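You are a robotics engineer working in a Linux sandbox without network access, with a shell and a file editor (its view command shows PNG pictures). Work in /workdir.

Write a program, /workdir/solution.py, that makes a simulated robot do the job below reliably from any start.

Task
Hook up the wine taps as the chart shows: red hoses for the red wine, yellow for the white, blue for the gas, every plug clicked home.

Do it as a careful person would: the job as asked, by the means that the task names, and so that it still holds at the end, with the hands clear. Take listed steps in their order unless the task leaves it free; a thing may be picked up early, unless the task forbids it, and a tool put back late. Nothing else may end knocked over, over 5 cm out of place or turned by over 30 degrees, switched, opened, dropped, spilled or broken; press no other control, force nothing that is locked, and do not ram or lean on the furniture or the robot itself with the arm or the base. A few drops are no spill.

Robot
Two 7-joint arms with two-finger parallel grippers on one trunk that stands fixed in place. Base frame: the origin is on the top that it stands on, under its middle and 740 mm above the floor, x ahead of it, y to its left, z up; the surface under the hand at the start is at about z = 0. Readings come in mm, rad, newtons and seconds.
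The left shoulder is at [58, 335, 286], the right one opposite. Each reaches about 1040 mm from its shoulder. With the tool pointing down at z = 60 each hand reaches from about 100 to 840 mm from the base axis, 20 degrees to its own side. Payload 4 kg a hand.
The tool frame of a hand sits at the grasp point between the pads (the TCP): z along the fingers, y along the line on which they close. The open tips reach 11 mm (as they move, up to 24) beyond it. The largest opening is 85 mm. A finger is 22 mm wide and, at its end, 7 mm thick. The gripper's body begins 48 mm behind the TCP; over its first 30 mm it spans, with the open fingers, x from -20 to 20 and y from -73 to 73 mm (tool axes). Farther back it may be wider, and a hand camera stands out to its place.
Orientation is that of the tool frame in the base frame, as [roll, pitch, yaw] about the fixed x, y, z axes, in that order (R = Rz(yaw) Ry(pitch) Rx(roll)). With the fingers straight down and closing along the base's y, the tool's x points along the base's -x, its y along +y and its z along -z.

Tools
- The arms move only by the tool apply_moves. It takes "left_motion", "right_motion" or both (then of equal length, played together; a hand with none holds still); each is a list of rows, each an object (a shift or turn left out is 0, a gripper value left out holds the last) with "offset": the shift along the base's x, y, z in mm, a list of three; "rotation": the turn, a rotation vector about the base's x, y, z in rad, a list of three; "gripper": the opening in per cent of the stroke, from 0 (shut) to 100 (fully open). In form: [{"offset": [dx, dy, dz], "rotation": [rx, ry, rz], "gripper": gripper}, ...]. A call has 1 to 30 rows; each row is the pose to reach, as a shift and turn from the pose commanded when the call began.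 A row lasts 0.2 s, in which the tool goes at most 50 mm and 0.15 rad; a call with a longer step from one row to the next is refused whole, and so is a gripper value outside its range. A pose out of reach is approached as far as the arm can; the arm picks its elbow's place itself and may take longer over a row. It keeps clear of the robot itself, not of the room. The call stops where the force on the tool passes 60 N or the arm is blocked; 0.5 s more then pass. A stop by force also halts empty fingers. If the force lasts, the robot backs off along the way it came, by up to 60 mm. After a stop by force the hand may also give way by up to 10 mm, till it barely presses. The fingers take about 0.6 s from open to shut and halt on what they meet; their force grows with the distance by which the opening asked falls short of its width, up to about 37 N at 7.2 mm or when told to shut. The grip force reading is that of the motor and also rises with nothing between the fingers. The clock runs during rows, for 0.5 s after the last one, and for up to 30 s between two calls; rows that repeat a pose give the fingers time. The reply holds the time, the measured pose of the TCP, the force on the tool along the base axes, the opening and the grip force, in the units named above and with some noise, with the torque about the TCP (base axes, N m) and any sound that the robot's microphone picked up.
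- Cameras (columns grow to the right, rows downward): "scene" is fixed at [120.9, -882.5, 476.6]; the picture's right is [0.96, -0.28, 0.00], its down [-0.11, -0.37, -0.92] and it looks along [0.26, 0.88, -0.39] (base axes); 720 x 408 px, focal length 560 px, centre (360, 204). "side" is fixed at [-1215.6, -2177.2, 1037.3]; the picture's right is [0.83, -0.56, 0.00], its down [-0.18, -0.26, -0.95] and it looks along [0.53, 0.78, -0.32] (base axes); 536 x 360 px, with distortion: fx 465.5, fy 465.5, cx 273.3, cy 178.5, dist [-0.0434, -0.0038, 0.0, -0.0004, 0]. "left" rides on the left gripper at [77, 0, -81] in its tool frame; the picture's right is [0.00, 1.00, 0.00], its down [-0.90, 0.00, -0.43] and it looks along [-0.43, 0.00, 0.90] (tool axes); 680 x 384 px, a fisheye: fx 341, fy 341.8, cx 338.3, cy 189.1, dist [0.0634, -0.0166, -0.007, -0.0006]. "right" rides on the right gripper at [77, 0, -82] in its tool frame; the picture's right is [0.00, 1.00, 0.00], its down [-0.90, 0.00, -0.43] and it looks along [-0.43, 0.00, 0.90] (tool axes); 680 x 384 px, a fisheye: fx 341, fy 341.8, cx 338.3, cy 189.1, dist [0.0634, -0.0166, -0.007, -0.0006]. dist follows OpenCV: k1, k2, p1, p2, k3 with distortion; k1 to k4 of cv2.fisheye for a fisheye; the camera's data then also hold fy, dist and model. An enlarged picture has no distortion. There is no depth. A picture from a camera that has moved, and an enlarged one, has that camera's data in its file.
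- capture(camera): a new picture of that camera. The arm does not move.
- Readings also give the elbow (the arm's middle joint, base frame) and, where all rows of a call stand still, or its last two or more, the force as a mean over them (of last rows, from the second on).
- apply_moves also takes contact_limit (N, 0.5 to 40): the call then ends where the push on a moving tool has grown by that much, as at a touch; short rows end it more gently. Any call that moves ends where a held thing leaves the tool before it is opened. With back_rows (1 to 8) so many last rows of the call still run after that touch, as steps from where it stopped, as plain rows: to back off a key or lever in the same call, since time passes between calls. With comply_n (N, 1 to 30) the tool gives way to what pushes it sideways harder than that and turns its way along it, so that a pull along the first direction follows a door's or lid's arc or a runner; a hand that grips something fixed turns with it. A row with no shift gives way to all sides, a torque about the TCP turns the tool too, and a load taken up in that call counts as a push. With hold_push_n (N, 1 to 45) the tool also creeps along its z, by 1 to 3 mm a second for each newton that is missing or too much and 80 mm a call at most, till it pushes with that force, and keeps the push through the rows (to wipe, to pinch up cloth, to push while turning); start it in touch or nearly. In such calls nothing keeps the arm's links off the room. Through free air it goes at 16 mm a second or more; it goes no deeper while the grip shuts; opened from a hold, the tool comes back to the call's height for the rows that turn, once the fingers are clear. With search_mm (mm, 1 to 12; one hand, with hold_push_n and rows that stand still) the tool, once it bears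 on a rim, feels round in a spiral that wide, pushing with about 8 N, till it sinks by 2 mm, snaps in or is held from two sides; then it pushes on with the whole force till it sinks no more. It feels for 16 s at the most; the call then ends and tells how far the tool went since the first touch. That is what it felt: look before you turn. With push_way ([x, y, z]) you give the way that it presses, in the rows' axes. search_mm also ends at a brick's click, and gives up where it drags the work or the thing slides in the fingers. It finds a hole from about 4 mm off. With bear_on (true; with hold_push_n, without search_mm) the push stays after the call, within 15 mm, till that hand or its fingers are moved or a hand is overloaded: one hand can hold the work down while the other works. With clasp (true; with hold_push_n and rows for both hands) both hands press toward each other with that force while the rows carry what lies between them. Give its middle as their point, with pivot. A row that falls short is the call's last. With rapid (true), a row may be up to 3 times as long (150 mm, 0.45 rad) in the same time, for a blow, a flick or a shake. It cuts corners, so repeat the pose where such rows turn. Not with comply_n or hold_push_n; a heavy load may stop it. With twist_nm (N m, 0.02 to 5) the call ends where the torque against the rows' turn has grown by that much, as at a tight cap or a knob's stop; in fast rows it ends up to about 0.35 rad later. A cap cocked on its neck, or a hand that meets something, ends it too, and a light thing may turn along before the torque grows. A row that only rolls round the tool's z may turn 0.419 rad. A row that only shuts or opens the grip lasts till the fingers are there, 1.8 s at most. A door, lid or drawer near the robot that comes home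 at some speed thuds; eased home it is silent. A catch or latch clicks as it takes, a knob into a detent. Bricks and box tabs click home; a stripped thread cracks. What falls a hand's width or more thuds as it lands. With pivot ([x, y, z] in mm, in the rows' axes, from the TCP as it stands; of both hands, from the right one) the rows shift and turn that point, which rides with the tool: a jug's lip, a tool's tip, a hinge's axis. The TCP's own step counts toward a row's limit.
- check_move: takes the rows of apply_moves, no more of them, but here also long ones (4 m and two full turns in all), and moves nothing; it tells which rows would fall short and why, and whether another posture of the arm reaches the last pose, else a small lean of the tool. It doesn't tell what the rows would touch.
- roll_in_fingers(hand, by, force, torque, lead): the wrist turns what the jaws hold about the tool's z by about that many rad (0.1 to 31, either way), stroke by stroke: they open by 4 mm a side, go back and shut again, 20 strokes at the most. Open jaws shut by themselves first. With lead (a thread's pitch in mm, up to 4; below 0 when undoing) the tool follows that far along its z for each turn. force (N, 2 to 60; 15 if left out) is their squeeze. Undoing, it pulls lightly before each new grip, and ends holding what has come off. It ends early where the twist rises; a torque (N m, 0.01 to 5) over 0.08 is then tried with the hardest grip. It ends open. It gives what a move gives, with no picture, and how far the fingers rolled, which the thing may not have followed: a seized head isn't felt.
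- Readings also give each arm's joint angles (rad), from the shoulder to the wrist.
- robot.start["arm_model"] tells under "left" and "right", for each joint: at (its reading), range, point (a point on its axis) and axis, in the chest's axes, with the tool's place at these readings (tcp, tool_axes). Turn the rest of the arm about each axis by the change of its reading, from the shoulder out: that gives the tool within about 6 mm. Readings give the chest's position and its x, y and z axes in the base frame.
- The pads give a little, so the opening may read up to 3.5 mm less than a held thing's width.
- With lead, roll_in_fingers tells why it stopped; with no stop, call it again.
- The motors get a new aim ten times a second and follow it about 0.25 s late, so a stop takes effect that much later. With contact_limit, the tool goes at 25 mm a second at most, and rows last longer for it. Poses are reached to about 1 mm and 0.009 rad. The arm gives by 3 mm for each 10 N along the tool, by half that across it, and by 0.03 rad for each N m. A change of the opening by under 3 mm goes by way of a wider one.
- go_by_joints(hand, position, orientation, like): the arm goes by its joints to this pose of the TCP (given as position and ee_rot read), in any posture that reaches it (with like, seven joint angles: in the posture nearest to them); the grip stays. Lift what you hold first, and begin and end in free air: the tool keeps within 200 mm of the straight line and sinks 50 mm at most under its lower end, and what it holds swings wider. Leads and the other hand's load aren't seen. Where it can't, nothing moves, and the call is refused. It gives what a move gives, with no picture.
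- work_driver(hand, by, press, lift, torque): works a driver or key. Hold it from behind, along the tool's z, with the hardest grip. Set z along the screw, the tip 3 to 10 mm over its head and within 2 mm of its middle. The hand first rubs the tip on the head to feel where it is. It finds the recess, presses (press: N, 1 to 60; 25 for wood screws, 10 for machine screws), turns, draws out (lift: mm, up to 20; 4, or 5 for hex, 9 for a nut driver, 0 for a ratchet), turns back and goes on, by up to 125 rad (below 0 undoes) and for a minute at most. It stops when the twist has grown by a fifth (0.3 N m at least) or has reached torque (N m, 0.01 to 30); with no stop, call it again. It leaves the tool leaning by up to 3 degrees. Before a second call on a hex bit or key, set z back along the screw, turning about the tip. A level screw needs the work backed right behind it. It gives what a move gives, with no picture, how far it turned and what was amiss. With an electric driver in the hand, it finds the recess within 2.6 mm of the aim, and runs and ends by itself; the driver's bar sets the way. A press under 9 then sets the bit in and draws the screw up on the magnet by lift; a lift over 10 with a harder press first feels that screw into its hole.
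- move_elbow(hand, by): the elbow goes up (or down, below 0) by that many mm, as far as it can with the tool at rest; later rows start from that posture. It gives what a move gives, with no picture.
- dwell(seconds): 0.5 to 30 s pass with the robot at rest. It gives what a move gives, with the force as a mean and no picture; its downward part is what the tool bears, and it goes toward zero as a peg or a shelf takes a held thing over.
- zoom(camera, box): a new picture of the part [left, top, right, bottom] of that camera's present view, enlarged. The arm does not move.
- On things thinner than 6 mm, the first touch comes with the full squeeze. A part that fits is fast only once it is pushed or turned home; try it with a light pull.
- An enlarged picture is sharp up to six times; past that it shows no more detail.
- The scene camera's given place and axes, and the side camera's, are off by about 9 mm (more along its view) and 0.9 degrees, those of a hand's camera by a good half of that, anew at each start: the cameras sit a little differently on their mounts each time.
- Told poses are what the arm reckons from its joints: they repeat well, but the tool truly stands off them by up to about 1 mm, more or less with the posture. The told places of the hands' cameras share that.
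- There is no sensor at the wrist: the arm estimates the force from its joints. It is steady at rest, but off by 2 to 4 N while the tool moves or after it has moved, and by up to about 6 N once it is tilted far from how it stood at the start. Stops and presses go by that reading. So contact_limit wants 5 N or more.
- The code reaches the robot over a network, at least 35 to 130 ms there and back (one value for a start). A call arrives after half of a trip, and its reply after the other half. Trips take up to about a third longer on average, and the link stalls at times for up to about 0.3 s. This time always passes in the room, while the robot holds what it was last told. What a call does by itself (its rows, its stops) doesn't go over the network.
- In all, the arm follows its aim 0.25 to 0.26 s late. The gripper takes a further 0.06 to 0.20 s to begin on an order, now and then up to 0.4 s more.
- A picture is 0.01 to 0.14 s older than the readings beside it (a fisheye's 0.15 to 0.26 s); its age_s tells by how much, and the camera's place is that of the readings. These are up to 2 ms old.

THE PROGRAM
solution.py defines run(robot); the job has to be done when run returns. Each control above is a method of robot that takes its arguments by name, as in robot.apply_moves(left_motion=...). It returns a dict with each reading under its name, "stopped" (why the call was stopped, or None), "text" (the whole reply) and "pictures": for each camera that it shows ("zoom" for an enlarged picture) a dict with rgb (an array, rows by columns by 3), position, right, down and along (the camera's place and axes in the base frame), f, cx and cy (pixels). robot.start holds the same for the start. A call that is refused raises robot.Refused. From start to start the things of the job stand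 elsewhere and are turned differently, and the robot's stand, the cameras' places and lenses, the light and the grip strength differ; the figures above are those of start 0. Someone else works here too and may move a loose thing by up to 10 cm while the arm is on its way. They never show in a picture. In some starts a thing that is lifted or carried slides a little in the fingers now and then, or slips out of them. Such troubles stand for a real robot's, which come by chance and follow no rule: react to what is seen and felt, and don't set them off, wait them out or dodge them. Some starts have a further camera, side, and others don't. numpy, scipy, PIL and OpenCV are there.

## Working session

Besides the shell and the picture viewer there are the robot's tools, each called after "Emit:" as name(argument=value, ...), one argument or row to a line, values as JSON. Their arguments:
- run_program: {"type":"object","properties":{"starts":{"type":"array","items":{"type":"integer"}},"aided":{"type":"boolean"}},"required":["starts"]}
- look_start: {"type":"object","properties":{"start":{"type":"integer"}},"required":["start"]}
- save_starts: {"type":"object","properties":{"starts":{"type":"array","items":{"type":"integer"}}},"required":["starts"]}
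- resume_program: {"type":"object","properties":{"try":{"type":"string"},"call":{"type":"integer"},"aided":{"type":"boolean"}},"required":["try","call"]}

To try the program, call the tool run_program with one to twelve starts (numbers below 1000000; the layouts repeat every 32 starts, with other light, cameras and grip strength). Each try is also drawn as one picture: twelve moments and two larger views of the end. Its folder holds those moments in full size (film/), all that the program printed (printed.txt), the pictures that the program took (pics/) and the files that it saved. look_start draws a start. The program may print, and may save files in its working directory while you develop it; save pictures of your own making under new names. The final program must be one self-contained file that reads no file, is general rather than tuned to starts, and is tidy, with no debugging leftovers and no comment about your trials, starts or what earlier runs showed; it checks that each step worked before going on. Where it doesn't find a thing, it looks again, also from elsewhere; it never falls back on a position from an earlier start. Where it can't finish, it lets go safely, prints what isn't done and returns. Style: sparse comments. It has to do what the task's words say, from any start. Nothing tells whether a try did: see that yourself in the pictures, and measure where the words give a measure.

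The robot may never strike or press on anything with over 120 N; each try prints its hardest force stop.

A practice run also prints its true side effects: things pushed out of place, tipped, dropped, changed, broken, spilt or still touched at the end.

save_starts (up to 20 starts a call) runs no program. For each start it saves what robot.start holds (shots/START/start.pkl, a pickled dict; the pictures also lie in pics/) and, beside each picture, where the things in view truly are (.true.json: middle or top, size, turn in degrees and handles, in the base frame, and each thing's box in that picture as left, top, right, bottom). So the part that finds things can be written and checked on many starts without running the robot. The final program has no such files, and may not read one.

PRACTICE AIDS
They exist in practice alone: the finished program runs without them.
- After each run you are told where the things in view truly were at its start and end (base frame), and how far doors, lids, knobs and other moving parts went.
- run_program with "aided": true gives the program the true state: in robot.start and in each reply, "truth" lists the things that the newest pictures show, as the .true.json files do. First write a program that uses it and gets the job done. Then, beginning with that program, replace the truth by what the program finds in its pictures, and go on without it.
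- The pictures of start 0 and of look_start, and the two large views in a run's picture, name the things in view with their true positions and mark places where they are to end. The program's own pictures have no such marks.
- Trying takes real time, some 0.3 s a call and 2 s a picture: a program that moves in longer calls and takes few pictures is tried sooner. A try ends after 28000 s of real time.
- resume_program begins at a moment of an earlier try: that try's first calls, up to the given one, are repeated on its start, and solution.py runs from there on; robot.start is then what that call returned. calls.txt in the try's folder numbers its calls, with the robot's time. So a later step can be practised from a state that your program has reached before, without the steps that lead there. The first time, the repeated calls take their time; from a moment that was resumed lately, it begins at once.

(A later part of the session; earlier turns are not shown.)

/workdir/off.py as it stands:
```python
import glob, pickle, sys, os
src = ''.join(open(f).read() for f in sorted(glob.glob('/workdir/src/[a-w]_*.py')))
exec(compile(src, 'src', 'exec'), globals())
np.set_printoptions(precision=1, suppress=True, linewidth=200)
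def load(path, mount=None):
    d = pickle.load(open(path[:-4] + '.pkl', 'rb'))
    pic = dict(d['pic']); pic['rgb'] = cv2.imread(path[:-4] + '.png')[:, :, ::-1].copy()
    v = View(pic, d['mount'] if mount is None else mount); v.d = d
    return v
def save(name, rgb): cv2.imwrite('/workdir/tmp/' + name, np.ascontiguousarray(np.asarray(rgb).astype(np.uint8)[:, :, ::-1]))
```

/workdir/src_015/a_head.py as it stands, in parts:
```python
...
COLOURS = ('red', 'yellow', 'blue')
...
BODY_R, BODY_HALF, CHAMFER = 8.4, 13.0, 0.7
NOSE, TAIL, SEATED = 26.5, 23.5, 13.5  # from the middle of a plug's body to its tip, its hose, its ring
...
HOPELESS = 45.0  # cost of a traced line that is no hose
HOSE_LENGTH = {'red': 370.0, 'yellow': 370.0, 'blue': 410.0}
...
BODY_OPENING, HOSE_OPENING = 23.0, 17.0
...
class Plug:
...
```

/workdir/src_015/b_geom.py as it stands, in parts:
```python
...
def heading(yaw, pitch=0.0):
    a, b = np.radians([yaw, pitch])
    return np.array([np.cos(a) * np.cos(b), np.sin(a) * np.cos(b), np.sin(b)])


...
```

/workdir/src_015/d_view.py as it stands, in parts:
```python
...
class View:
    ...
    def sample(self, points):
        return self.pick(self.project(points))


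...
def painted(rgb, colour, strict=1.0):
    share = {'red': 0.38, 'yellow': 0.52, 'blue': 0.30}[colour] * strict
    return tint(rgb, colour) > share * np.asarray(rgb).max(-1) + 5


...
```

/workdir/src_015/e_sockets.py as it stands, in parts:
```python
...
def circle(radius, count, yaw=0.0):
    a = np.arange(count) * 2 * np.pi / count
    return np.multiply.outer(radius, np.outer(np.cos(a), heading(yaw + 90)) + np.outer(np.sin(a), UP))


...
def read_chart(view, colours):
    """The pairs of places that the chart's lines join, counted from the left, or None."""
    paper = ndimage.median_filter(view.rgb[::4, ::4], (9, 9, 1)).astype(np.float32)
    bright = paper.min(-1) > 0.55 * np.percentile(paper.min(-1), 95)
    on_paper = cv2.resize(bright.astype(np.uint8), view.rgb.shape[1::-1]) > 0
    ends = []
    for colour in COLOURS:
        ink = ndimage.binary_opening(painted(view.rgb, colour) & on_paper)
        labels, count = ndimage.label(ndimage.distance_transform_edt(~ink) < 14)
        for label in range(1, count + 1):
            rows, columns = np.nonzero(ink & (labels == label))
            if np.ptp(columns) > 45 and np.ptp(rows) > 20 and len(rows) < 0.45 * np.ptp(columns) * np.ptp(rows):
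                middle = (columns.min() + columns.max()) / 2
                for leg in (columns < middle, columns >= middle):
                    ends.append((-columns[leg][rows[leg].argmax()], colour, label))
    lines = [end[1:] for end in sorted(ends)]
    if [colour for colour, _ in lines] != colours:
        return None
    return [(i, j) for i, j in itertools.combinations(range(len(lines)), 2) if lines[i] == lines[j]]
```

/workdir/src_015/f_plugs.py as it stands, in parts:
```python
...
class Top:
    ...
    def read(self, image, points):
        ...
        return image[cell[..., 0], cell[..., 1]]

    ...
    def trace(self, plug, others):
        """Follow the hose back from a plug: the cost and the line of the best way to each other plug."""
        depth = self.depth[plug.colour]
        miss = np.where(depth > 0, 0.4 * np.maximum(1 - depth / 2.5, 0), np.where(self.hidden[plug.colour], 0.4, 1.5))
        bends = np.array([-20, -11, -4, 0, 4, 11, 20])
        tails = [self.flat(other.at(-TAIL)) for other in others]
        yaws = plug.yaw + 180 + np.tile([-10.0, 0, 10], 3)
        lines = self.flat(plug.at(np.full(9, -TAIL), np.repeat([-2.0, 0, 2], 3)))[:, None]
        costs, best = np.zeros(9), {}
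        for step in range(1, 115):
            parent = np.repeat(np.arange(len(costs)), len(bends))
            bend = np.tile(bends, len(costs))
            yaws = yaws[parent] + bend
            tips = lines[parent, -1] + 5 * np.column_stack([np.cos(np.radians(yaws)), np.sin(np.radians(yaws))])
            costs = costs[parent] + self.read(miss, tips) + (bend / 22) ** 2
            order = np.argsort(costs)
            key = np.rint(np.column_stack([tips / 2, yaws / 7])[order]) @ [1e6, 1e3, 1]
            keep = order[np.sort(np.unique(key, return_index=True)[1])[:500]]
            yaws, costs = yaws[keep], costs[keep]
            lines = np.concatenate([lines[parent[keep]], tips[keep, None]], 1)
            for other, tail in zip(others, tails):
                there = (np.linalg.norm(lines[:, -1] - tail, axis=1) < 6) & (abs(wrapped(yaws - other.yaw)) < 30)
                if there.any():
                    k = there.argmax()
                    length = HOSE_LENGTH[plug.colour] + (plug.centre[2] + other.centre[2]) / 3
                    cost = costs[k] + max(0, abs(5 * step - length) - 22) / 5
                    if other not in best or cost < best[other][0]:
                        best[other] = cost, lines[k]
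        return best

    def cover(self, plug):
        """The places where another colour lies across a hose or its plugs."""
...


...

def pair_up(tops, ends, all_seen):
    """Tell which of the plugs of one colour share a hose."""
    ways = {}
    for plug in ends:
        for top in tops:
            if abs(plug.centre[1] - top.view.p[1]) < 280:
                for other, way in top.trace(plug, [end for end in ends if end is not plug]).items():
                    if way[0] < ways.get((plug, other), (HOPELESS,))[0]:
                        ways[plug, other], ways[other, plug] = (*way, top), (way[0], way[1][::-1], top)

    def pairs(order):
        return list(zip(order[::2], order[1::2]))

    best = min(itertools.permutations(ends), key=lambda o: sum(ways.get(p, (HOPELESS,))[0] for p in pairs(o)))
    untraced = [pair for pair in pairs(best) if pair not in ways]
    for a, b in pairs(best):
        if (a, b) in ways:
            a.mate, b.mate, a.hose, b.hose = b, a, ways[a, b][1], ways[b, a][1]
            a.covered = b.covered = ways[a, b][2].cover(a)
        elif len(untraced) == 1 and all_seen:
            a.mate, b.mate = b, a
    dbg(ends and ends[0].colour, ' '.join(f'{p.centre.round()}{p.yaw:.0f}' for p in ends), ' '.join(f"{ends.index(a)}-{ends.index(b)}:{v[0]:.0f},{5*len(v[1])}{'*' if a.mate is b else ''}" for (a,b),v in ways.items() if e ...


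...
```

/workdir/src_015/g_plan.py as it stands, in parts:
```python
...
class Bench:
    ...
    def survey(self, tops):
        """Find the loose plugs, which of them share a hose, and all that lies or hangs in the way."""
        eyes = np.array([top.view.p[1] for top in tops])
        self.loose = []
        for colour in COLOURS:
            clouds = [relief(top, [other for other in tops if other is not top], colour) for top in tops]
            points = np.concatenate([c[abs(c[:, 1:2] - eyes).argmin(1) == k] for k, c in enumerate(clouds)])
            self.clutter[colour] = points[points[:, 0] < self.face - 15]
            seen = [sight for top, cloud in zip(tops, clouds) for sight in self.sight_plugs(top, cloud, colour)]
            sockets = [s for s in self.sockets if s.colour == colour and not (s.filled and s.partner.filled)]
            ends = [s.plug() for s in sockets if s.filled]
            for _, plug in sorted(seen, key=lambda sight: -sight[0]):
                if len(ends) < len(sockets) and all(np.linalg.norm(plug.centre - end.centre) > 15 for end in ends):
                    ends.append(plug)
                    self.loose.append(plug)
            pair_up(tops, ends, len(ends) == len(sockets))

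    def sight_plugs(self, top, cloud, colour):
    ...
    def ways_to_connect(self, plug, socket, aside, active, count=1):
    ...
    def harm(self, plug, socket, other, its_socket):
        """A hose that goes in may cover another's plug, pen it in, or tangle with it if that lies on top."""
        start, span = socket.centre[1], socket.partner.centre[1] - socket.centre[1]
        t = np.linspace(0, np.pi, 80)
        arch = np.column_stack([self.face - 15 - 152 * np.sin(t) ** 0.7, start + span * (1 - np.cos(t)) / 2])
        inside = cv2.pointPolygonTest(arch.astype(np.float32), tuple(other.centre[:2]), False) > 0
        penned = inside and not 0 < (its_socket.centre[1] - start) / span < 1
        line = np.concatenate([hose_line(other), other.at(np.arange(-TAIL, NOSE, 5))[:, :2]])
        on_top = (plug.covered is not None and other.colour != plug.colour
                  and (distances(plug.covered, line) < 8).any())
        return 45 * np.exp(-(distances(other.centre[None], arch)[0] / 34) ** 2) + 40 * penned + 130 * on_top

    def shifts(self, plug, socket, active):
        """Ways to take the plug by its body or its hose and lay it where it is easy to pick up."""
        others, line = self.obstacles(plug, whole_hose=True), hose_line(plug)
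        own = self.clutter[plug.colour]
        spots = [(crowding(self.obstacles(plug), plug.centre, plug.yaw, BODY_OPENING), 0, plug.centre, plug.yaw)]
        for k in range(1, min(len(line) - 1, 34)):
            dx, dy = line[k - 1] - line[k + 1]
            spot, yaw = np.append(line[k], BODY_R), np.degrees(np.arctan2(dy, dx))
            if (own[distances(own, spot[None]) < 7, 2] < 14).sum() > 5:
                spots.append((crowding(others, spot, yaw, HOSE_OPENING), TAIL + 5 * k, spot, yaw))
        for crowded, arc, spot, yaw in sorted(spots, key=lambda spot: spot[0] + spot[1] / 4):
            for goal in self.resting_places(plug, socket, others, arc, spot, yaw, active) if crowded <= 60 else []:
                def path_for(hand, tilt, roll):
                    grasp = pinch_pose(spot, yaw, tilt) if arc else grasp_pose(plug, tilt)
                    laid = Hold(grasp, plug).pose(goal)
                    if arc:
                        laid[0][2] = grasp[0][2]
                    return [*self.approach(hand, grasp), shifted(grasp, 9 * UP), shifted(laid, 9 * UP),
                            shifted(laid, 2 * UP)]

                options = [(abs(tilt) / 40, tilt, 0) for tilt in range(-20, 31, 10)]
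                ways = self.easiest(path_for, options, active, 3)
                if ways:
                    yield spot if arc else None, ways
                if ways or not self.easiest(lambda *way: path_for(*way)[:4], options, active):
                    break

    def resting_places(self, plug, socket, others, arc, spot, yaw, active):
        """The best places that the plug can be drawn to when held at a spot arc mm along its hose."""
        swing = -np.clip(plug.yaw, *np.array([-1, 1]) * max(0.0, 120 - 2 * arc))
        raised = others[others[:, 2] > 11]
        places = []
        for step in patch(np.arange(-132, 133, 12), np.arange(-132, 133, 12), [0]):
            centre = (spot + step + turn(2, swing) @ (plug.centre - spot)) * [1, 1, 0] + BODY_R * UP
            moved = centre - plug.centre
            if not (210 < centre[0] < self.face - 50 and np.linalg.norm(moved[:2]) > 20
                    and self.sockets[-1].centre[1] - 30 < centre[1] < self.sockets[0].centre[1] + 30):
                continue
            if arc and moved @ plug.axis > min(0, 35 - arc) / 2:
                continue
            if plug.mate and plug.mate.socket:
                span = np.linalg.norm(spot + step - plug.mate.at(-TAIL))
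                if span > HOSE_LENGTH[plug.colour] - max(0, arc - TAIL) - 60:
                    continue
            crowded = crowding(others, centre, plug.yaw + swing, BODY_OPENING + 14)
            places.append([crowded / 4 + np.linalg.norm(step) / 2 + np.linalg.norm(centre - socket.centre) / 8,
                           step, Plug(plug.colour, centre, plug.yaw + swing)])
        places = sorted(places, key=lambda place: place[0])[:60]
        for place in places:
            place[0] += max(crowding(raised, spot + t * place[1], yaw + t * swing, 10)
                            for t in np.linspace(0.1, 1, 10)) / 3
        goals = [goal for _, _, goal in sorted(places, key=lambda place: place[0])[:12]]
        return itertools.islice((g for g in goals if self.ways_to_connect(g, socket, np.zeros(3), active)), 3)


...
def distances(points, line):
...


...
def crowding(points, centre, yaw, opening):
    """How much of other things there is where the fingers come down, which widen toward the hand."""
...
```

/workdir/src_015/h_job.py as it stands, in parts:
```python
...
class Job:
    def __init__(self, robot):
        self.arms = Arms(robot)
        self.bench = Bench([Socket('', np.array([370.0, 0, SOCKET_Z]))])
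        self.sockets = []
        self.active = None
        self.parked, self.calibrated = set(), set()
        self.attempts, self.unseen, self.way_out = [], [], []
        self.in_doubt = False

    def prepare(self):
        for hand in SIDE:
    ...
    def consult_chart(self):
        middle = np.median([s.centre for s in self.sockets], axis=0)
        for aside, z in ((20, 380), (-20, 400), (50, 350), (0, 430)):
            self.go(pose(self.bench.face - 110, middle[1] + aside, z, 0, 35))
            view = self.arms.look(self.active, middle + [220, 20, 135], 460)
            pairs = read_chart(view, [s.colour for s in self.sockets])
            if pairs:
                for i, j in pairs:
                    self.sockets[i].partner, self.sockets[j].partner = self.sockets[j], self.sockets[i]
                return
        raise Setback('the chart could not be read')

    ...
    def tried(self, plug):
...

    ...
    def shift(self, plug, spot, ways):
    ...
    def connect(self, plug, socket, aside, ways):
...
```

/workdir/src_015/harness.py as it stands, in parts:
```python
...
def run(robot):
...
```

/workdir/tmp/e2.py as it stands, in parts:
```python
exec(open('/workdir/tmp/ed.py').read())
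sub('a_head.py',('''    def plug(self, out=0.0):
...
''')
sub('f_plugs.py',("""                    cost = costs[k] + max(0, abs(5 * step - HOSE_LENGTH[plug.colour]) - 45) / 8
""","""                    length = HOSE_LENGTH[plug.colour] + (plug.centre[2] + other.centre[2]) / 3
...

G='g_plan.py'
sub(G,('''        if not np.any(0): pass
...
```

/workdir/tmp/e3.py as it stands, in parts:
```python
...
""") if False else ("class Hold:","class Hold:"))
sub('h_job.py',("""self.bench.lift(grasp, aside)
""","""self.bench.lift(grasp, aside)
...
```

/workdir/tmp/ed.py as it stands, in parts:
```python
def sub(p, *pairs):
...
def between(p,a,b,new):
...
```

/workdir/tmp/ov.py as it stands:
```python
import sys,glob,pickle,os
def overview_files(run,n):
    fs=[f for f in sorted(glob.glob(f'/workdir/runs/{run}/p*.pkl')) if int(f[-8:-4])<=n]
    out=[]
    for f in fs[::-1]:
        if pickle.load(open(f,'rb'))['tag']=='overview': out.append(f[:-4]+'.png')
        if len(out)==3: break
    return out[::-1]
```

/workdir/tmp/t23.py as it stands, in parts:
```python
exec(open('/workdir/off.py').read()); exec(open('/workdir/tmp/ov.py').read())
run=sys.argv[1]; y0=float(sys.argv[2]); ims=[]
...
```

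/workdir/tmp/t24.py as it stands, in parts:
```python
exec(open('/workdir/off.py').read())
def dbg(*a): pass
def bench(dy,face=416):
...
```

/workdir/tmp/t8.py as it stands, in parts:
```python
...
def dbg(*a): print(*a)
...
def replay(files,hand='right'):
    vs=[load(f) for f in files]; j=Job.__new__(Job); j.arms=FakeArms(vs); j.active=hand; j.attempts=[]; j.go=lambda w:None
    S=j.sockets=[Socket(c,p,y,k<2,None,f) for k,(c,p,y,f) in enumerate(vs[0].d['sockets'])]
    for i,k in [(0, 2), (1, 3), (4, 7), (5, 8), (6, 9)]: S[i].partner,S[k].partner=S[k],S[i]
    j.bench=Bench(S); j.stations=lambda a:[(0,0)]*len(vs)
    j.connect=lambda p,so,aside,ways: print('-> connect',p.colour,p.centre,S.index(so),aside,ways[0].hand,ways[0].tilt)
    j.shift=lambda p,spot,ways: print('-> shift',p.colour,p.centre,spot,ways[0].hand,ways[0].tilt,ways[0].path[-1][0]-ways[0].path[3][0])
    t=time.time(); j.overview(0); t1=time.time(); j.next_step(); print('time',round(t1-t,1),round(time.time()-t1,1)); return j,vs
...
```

```bash
cd /workdir && cat > tmp/t25.py <<'E'
exec(open('/workdir/off.py').read()); exec(open('/workdir/tmp/ov.py').read()); import re
ims=[]
for a in sys.argv[1:]:
    run,*sel=a.split(':')
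    for l in open(f'runs/{run}/log.txt'):
        m=re.match(r'\s*\[(\d+)\] (SHIFT|CONNECT) (\w+) \[([^\]]*)\] (.*)',l)
        if not m: continue
        n=int(m[1])
        if (sel and not int(sel[0])<=n<=int(sel[1])) or (not sel and m[2]!='SHIFT'): continue
        c=np.array(m[4].split(),float); y0=c[1]
        vs=[load(f) for f in overview_files(run,n)]; ys=np.array([v.p[1] for v in vs])
        x,y=np.meshgrid(np.arange(440,140,-1.),np.arange(y0+160,y0-160,-1.),indexing='ij'); P=np.dstack([x,y,np.full_like(y,8.5)])
        v=vs[abs(ys-y0).argmin()]; im=np.ascontiguousarray(v.sample(P)); px=lambda p:(int(y0+160-p[1]),int(440-p[0]))
        cv2.putText(im,f'{run[9:]}:{n} {m[2][0]}',(5,292),0,.6,(255,255,255),2); cv2.circle(im,px(c),16,(0,255,0),1)
        if m[2]=='SHIFT':
            g=re.findall(r'\[([^\]]*)\]',m[5]); d=np.array(g[-1].split(),float); s=np.array(g[0].split(),float) if len(g)>1 else c
            cv2.arrowedLine(im,px(s),px(s+d),(0,255,255),1)
        ims.append(im)
while len(ims)%6: ims.append(ims[0]*0)
save('m.png',np.vstack([np.hstack(ims[i:i+6]) for i in range(0,len(ims),6)]))
E
timeout 300 python3 tmp/t25.py 015_start8 015_start3 015_start6 015_start7 015_start13 015_start24 015_start17; grep -E "SHIFT|CONNECT|SETBACK" runs/015_start8/log.txt | cut -c1-100
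```

```text
  [69] CONNECT yellow [287.1  18.1   8.4] 5 [0. 0. 0.]
  [107] CONNECT yellow [332.4 -86.6   8.4] 8 [0. 0. 0.]
  [141] CONNECT blue [ 299.  -181.7    8.4] 6 [0. 0. 0.]
  [179] CONNECT blue [ 344.4 -256.7    8.4] 9 [0. 0. 0.]
  [213] CONNECT red [358.7 258.    8.4] 4 [0. 0. 0.]
  [247] CONNECT yellow [341.5 208.3   8.4] 1 [0. 0. 0.]
  [283] SHIFT yellow [293.8 107.9   8.4] [261.3 162.5   8.4] [36. 48.  2.]
  [306] CONNECT yellow [360.2 185.5   8.4] 3 [0. 0. 0.]
  [342] SETBACK no plug that could go in next was found
  [368] SETBACK no plug that could go in next was found
  [394] SETBACK no plug that could go in next was found
  [420] SHIFT red [392.2  53.1   8.4] [259.5  17.2   8.4] [-60.  12.   2.]
  [444] SHIFT red [350.5  -0.7   8.4] [259.   17.5   8.4] [-36.  72.   2.]
  [467] SHIFT red [363.5  13.6   8.4] [245.6  23.6   8.4] [-48.  60.   2.]
  [493] SHIFT red [329.9  -0.8   8.4] [265.8  23.6   8.4] [-48.  48.   2.]
  [516] SHIFT red [283.    0.3   8.4] [261.1  18.7   8.4] [-24.  24.   2.]
  [542] SHIFT red [303.6 -10.4   8.4] [263.2  16.5   8.4] [-48.  24.   2.]
  [567] SHIFT red [250.9  -6.6   8.4] [235.3  17.3   8.4] [-12.   0.   2.]
  [591] SHIFT red [247.5 -12.    8.4] [222.7  23.7   8.4] [-12.  12.   2.]
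  [614] SHIFT red [248.  -12.9   8.4] [216.1  36.1   8.4] [-24.  -0.   2.]
  [638] CONNECT red [222.2 -15.1   8.4] 7 [0. 0. 0.]
  [671] CONNECT red [343.3 361.2   8.4] 2 [0. 0. 0.]
  [706] CONNECT red [330.  410.5   8.4] 0 [0. 0. 0.]
```

View /workdir/tmp/m.png

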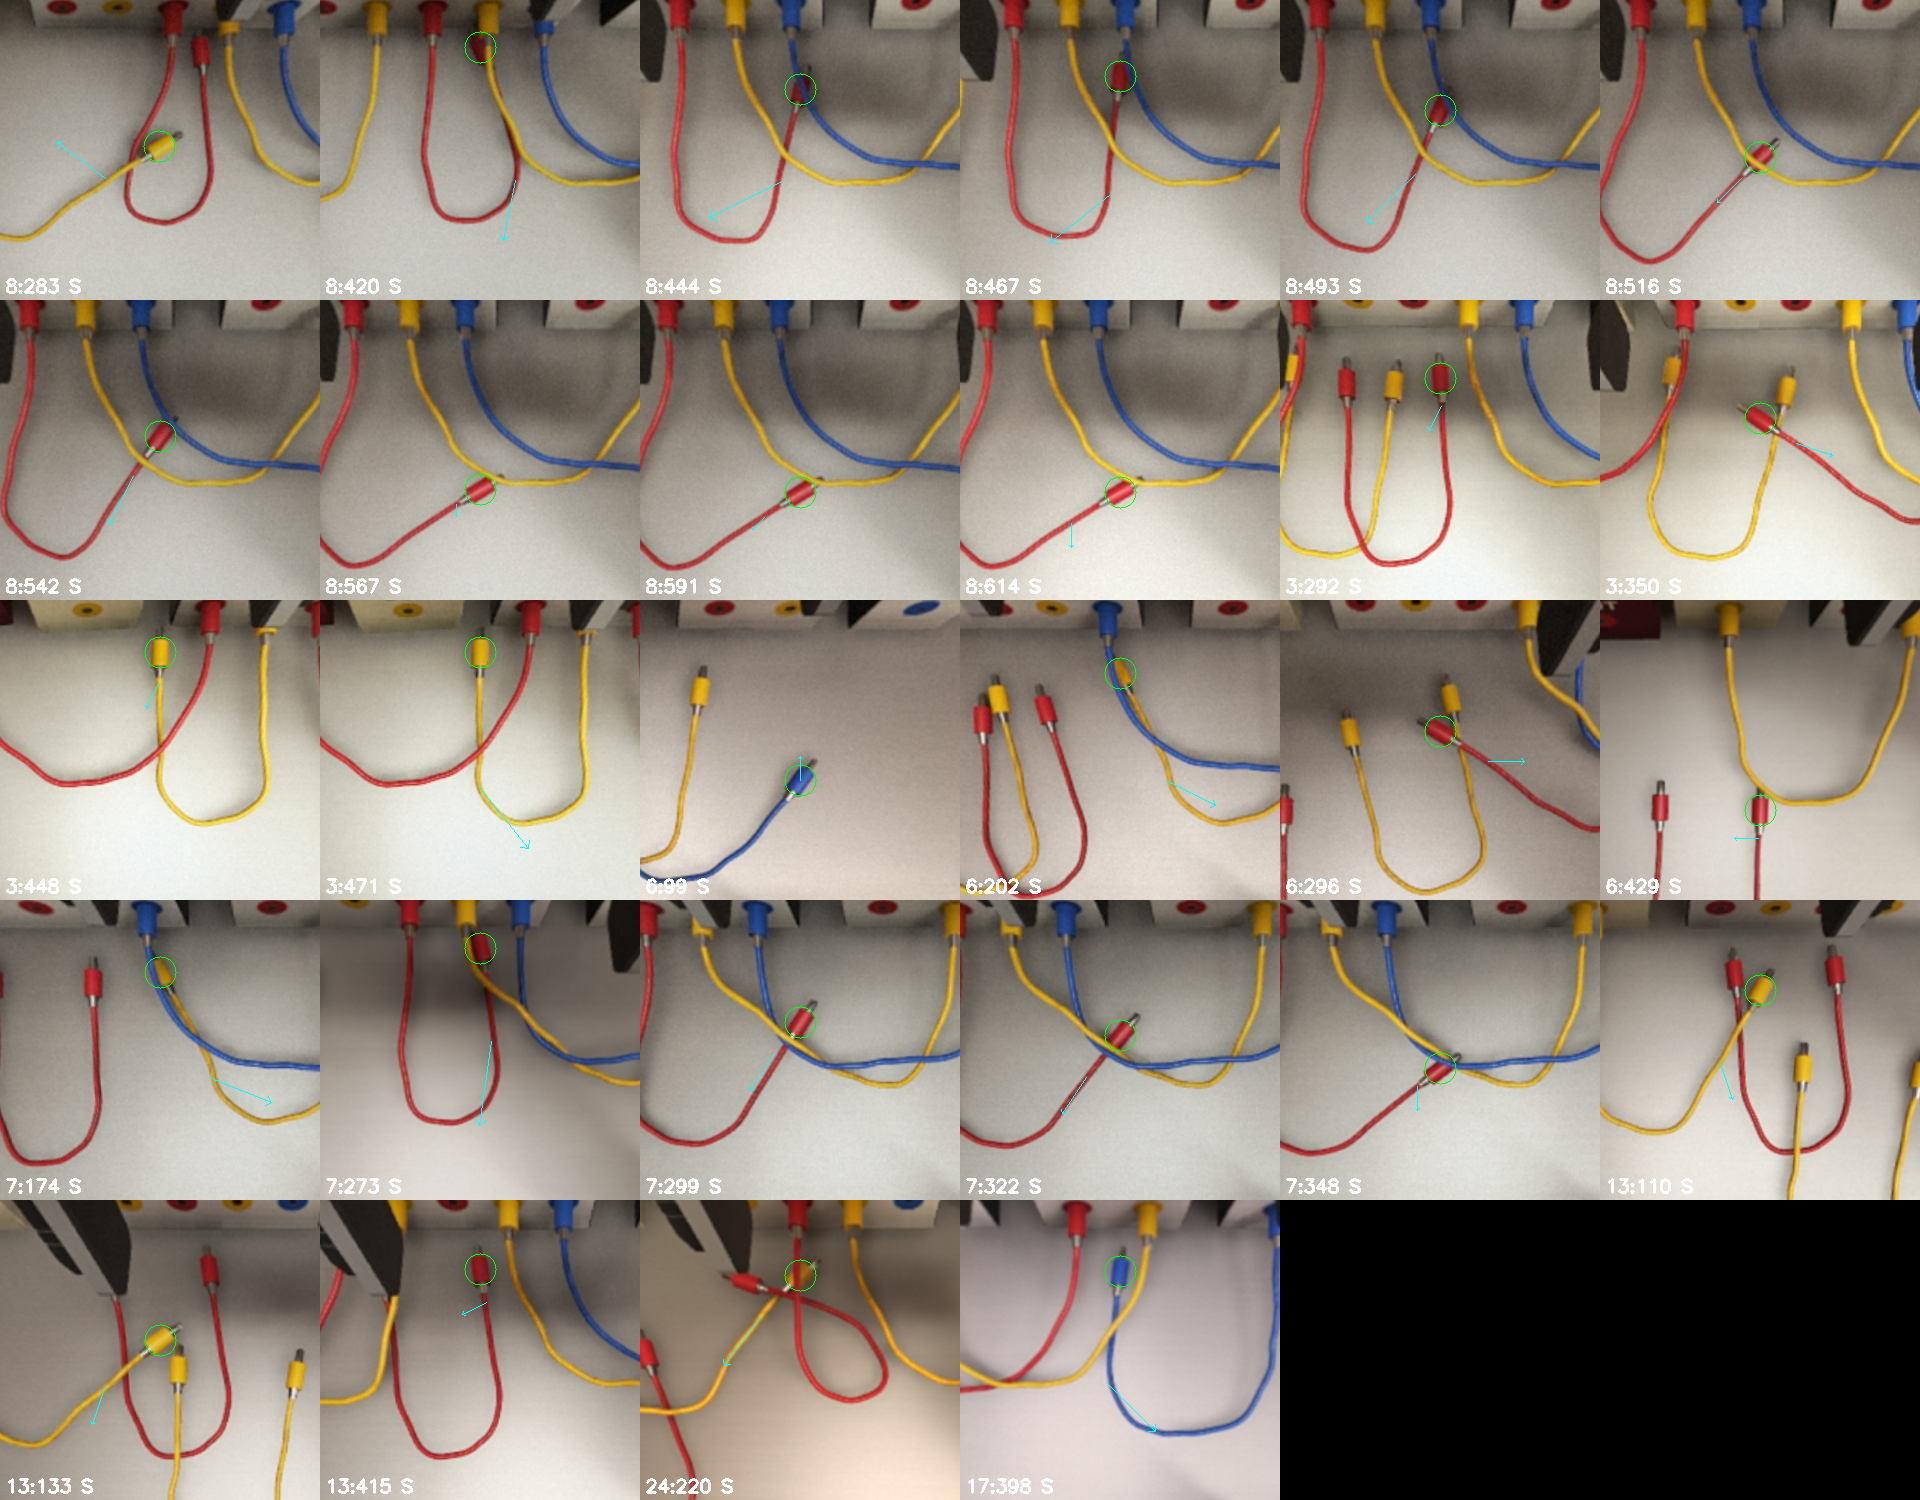

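```bash
cd /workdir && cat > tmp/e1.py <<'E'
exec(open('/workdir/tmp/ed.py').read())
between('e_sockets.py','    ends = []\n    for colour in COLOURS:\n        ink',None,'''    pairs = []
    for colour in COLOURS:
        places, ends = [k for k, other in enumerate(colours) if other == colour], []
        ink = ndimage.binary_opening(painted(view.rgb, colour) & on_paper)
        labels, count = ndimage.label(ndimage.distance_transform_edt(~ink) < 14)
        for label in range(1, count + 1):
            rows, columns = np.nonzero(ink & (labels == label))
            if np.ptp(columns) > 45 and np.ptp(rows) > 20 and len(rows) < 0.45 * np.ptp(columns) * np.ptp(rows):
                middle = (columns.min() + columns.max()) / 2
                ends += [(-columns[leg][rows[leg].argmax()], label) for leg in (columns < middle, columns >= middle)]
        lines = [label for _, label in sorted(ends)] if len(places) > 2 else [0, 0]
        if len(lines) != len(places):
            return None
        pairs += [(i, j) for (i, a), (j, b) in itertools.combinations(zip(places, lines), 2) if a == b]
    return pairs
''')
sub('h_job.py',("((20, 380), (-20, 400), (50, 350), (0, 430))","((20, 380), (70, 400), (-20, 350), (110, 380), (0, 430))"),
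("""                if ways:
                    return self.connect(plug, socket, aside, ways)
            else:
                shifts = list(itertools.islice(bench.shifts(plug, socket, self.active), 1 + 3 * self.tried(plug)))
                if shifts:
                    return self.shift(plug, *shifts[-1])
""","""                if ways:
                    self.shifts_in_a_row = 0
                    return self.connect(plug, socket, aside, ways)
            else:
                least = 25 + 15 * (self.shifts_in_a_row % 6)
                shifts = list(itertools.islice(bench.shifts(plug, socket, self.active, least), 1 + self.tried(plug)))
                self.shifts_in_a_row += 1
                if shifts:
                    return self.shift(plug, *shifts[-1])
"""),
("""        self.in_doubt = False

    def prepare""","""        self.shifts_in_a_row = 0
        self.in_doubt = False

    def prepare"""))
sub('f_plugs.py',("""the best way to each other plug.\"\"\"""","""the best way to each other plug, or to none.\"\"\""""),
("""            for other, tail in zip(others, tails):
""","""            if step == round((HOSE_LENGTH[plug.colour] + plug.centre[2] / 3) / 5):
                best[None] = costs[0], lines[0]
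            for other, tail in zip(others, tails):
"""))
between('f_plugs.py','def pair_up','    dbg(ends','''def pair_up(tops, ends, count):
    """Tell which of the plugs of one colour share a hose; a hidden plug is added where its hose must end."""
    ways = {}
    for plug in ends:
        for top in tops:
            if abs(plug.centre[1] - top.view.p[1]) < 280:
                for other, way in top.trace(plug, [end for end in ends if end is not plug]).items():
                    if way[0] < ways.get((plug, other), (HOPELESS,))[0]:
                        ways[plug, other], ways[other, plug] = (*way, top), (way[0], way[1][::-1], top)

    def pairs(order):
        return list(zip(order[::2], order[1::2]))

    def join(a, b, line, top):
        a.mate, b.mate, a.hose, b.hose = b, a, line, line[::-1]
        a.covered = b.covered = top.cover(a)

    best = min(itertools.permutations(ends), key=lambda o: sum(ways.get(p, (HOPELESS,))[0] for p in pairs(o)))
    untraced = [pair for pair in pairs(best) if pair not in ways]
    for a, b in pairs(best):
        if (a, b) in ways:
            join(a, b, *ways[a, b][1:])
        elif len(untraced) == 1 and len(ends) == count:
            a.mate, b.mate = b, a
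    for plug in list(ends):
        if not plug.mate and len(ends) < count and ways.get((plug, None), (HOPELESS,))[0] < HOPELESS / 2:
            _, line, top = ways[plug, None]
            dx, dy = line[-1] - line[-7]
            yaw = np.degrees(np.arctan2(dy, dx))
            hidden = Plug(plug.colour, np.append(line[-1], BODY_R) + TAIL * heading(yaw), yaw)
            if all(np.linalg.norm(hidden.centre - end.centre) > 25 for end in ends):
                dbg('HIDDEN', hidden.centre, round(yaw), ways[plug, None][0])
                ends.append(hidden)
                join(plug, hidden, line, top)
''')
sub('f_plugs.py',("for (a,b),v in ways.items() if ends.index(a)<ends.index(b))","for (a,b),v in ways.items() if a and b and ends.index(a)<ends.index(b))"))
sub('g_plan.py',("""                    ends.append(plug)
                    self.loose.append(plug)
            pair_up(tops, ends, len(ends) == len(sockets))
""","""                    ends.append(plug)
            pair_up(tops, ends, len(sockets))
            self.loose += [end for end in ends if not end.socket]
"""),
("""        inside = cv2.pointPolygonTest(arch.astype(np.float32), tuple(other.centre[:2]), False) > 0
        penned = inside and not 0 < (its_socket.centre[1] - start) / span < 1
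""",""),
("""        start, span = socket.centre[1], socket.partner.centre[1] - socket.centre[1]
        t = np.linspace(0, np.pi, 80)
        arch = np.column_stack([self.face - 15 - 152 * np.sin(t) ** 0.7, start + span * (1 - np.cos(t)) / 2])
""","""        ys = np.interp(np.cos(np.linspace(0, np.pi, 80)), (-1, 1), (socket.centre[1], socket.partner.centre[1]))
        gap = distances(other.centre[None], np.column_stack([self.arch(socket, ys), ys]))[0]
"""),
("""        on_top = (plug.covered is not None and other.colour != plug.colour
                  and (distances(plug.covered, line) < 8).any())
        return 45 * np.exp(-(distances(other.centre[None], arch)[0] / 34) ** 2) + 40 * penned + 130 * on_top
""","""        cost = 45 * np.exp(-(gap / 34) ** 2) + 40 * self.penned(other.centre, its_socket, socket)
        if plug.covered is not None and other.colour != plug.colour and (distances(plug.covered, line) < 8).any():
            cost += 120 + abs(plug.centre + plug.mate.centre - socket.centre - socket.partner.centre)[1] / 3
        return cost

    def arch(self, socket, y):
        \"\"\"How far toward the robot the hose between a socket and its partner hangs.\"\"\"
        share = (y - socket.centre[1]) / (socket.partner.centre[1] - socket.centre[1])
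        return self.face - 15 - 152 * np.maximum(4 * share * (1 - share), 0) ** 0.35

    def penned(self, place, socket, fence):
        \"\"\"Whether a place lies inside the hose from the socket fence, and the socket to go to outside.\"\"\"
        inside, goal = (self.arch(fence, where[1]) < min(where[0], self.face - 16) for where in (place, socket.centre))
        return inside and not goal
"""),
("def shifts(self, plug, socket, active):","def shifts(self, plug, socket, active, least):"),
("""and lay it where it is easy to pick up.""","""and lay it at least so far off, where it is easy to pick up."""),
("""            for goal in self.resting_places(plug, socket, others, arc, spot, yaw, active) if crowded <= 60 else []:
""","""            goals = self.resting_places(plug, socket, others, arc, spot, yaw, least) if crowded <= 60 else []
            for goal in itertools.islice((g for g in goals if self.ways_to_connect(g, socket, np.zeros(3), active)), 3):
"""),
("def resting_places(self, plug, socket, others, arc, spot, yaw, active):","def resting_places(self, plug, socket, others, arc, spot, yaw, least):"),
("np.linalg.norm(moved[:2]) > 20","np.linalg.norm(step) > least"),
("""        raised = others[others[:, 2] > 11]
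""","""        raised = others[others[:, 2] > 11]
        fences = [s for s in self.sockets if s.filled and s.partner.filled]
"""),
("""            crowded = crowding(others, centre, plug.yaw + swing, BODY_OPENING + 14)
            places.append([crowded / 4 + np.linalg.norm(step) / 2 + np.linalg.norm(centre - socket.centre) / 8,
                           step, Plug(plug.colour, centre, plug.yaw + swing)])
""","""            cost = (crowding(others, centre, plug.yaw + swing, BODY_OPENING + 14) / 4 + np.linalg.norm(step) / 2
                    + np.linalg.norm(centre - socket.centre) / 8
                    + 25 * sum(self.penned(centre, socket, fence) for fence in fences))
            places.append([cost, step, Plug(plug.colour, centre, plug.yaw + swing)])
"""),
("""        goals = [goal for _, _, goal in sorted(places, key=lambda place: place[0])[:12]]
        return itertools.islice((g for g in goals if self.ways_to_connect(g, socket, np.zeros(3), active)), 3)
""","""        return [goal for _, _, goal in sorted(places, key=lambda place: place[0])[:20]]
"""))
E
python3 tmp/e1.py; ./mk.sh; sed -i 's/j.attempts=\[\]/j.attempts=[]; j.shifts_in_a_row=0/' tmp/t8.py
for a in "015_start8 247" "015_start8 342" "015_start8 368" "012_start12 421" "015_start11 290" "015_start11 325" "015_start11 937"; do echo == $a; timeout 120 python3 tmp/t9.py $a 2>&1 | grep -v "^blue"| tail -12; done
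cat > tmp/t26.py <<'E'
exec(open('/workdir/off.py').read())
cols='red yellow red yellow red yellow blue red yellow blue'.split(); from collections import Counter; C=Counter()
for f in sorted(glob.glob('runs/01*/p00[2-5]*.pkl')):
    if pickle.load(open(f,'rb'))['tag']=='consult_chart': C[str(read_chart(load(f),cols))]+=1
print(C)
E
timeout 200 python3 tmp/t26.py
```

```text
1480 solution.py
== 015_start8 247
red [401. 106.  45.]0 [385. 132.   8.]33 [344. 361.   8.]5 [338. 462.   8.]7 0-1:5,395* 2-3:5,375*
yellow [342. 208.   8.]26 [375. 105.   8.]27 0-1:6,380*
choice r [385. 132.   8.] 7 -288 296 [0. 0. 0.] 0
choice y [342. 208.   8.] 1 24 0 [0. 0. 0.] 1
choice y [375. 105.   8.] 3 4 333 [0. 0. 0.] 1
-> connect yellow [341.5 208.3   8.4] 1 [0. 0. 0.] right 30
time 3.6 0.3
== 015_start8 342
red [401. 106.  45.]0 [392.  51.   8.]24 [343. 361.   8.]5 [337. 461.   8.]7 0-1:7,395* 2-3:4,375*
choice r [392.  51.   8.] 7 -292 320 [0. 0. 0.] 7
Traceback (most recent call last):
  File "/workdir/tmp/t9.py", line 4, in <module>
    j,vs=replay(overview_files(a[0],int(a[1]))); save('m.png',draw(j,vs))
         ~~~~~~^^^^^^^^^^^^^^^^^^^^^^^^^^^^^^^^
  File "<string>", line 13, in replay
  File "src", line 1239, in next_step
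Setback: no plug that could go in next was found
== 015_start8 368
red [401. 106.  45.]0 [392.  52.   8.]23 [343. 361.   8.]5 [337. 462.   8.]7 0-1:7,395* 2-3:4,375*
choice r [392.  52.   8.] 7 -292 323 [0. 0. 0.] 8
Traceback (most recent call last):
  File "/workdir/tmp/t9.py", line 4, in <module>
    j,vs=replay(overview_files(a[0],int(a[1]))); save('m.png',draw(j,vs))
         ~~~~~~^^^^^^^^^^^^^^^^^^^^^^^^^^^^^^^^
  File "<string>", line 13, in replay
  File "src", line 1239, in next_step
Setback: no plug that could go in next was found
== 012_start12 421
red [402. -96.  45.]0 [412. 226.  44.]-154 
choice r [412. 226.  44.] 7 -273 212 [0. 0. 0.] False
Traceback (most recent call last):
  File "/workdir/tmp/t9.py", line 4, in <module>
    j,vs=replay(overview_files(a[0],int(a[1]))); save('m.png',draw(j,vs))
         ~~~~~~^^^^^^^^^^^^^^^^^^^^^^^^^^^^^^^^
  File "<string>", line 13, in replay
  File "src", line 1239, in next_step
Setback: no plug that could go in next was found
== 015_start11 290
red [311. -24.   8.]-28 [ 285. -107.    8.]-22 0-1:9,375*
yellow [316.  -6.   8.]-15 [344. 112.   8.]-5 0-1:8,375*
choice r [311. -24.   8.] 4 512 266 [0. 0. 0.] 9
choice r [ 285. -107.    8.] 7 442 0 [0. 0. 0.] 9
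choice y [316.  -6.   8.] 3 382 269 [0. 0. 0.] 6
choice y [344. 112.   8.] 1 381 0 [0. 0. 0.] 6
-> connect yellow [343.6 111.9   8.4] 1 [0. 0. 0.] right 25
time 3.0 0.0
== 015_start11 325
red [ 399. -310.   45.]0 [351. -72.   8.]40 0-1:6,405*
yellow [262.  15.   8.]54 [334. -63.   8.]56 0-1:7,360*
choice r [351. -72.   8.] 4 -296 264 [0. 0. 0.] 6
choice y [262.  15.   8.] 1 -3 0 [0. 0. 0.] 3
choice y [334. -63.   8.] 3 39 270 [0. 0. 0.] 3
-> shift red [351.1 -72.2   8.4] [ 234.4 -183.9    8.4] left -20 [ -24. -132.    2.]
time 2.8 0.5
== 015_start11 937
yellow [400. -47.  45.]0 [ 222. -149.    8.]46 0-1:6,385*
choice y [ 222. -149.    8.] 1 -298 0 [0. 0. 0.] 2
-> shift yellow [ 221.6 -148.6    8.4] None left 0 [11.7 24.7  2. ]
time 2.9 0.2
Counter({'[(0, 2), (4, 7), (1, 3), (5, 8), (6, 9)]': 37})
```

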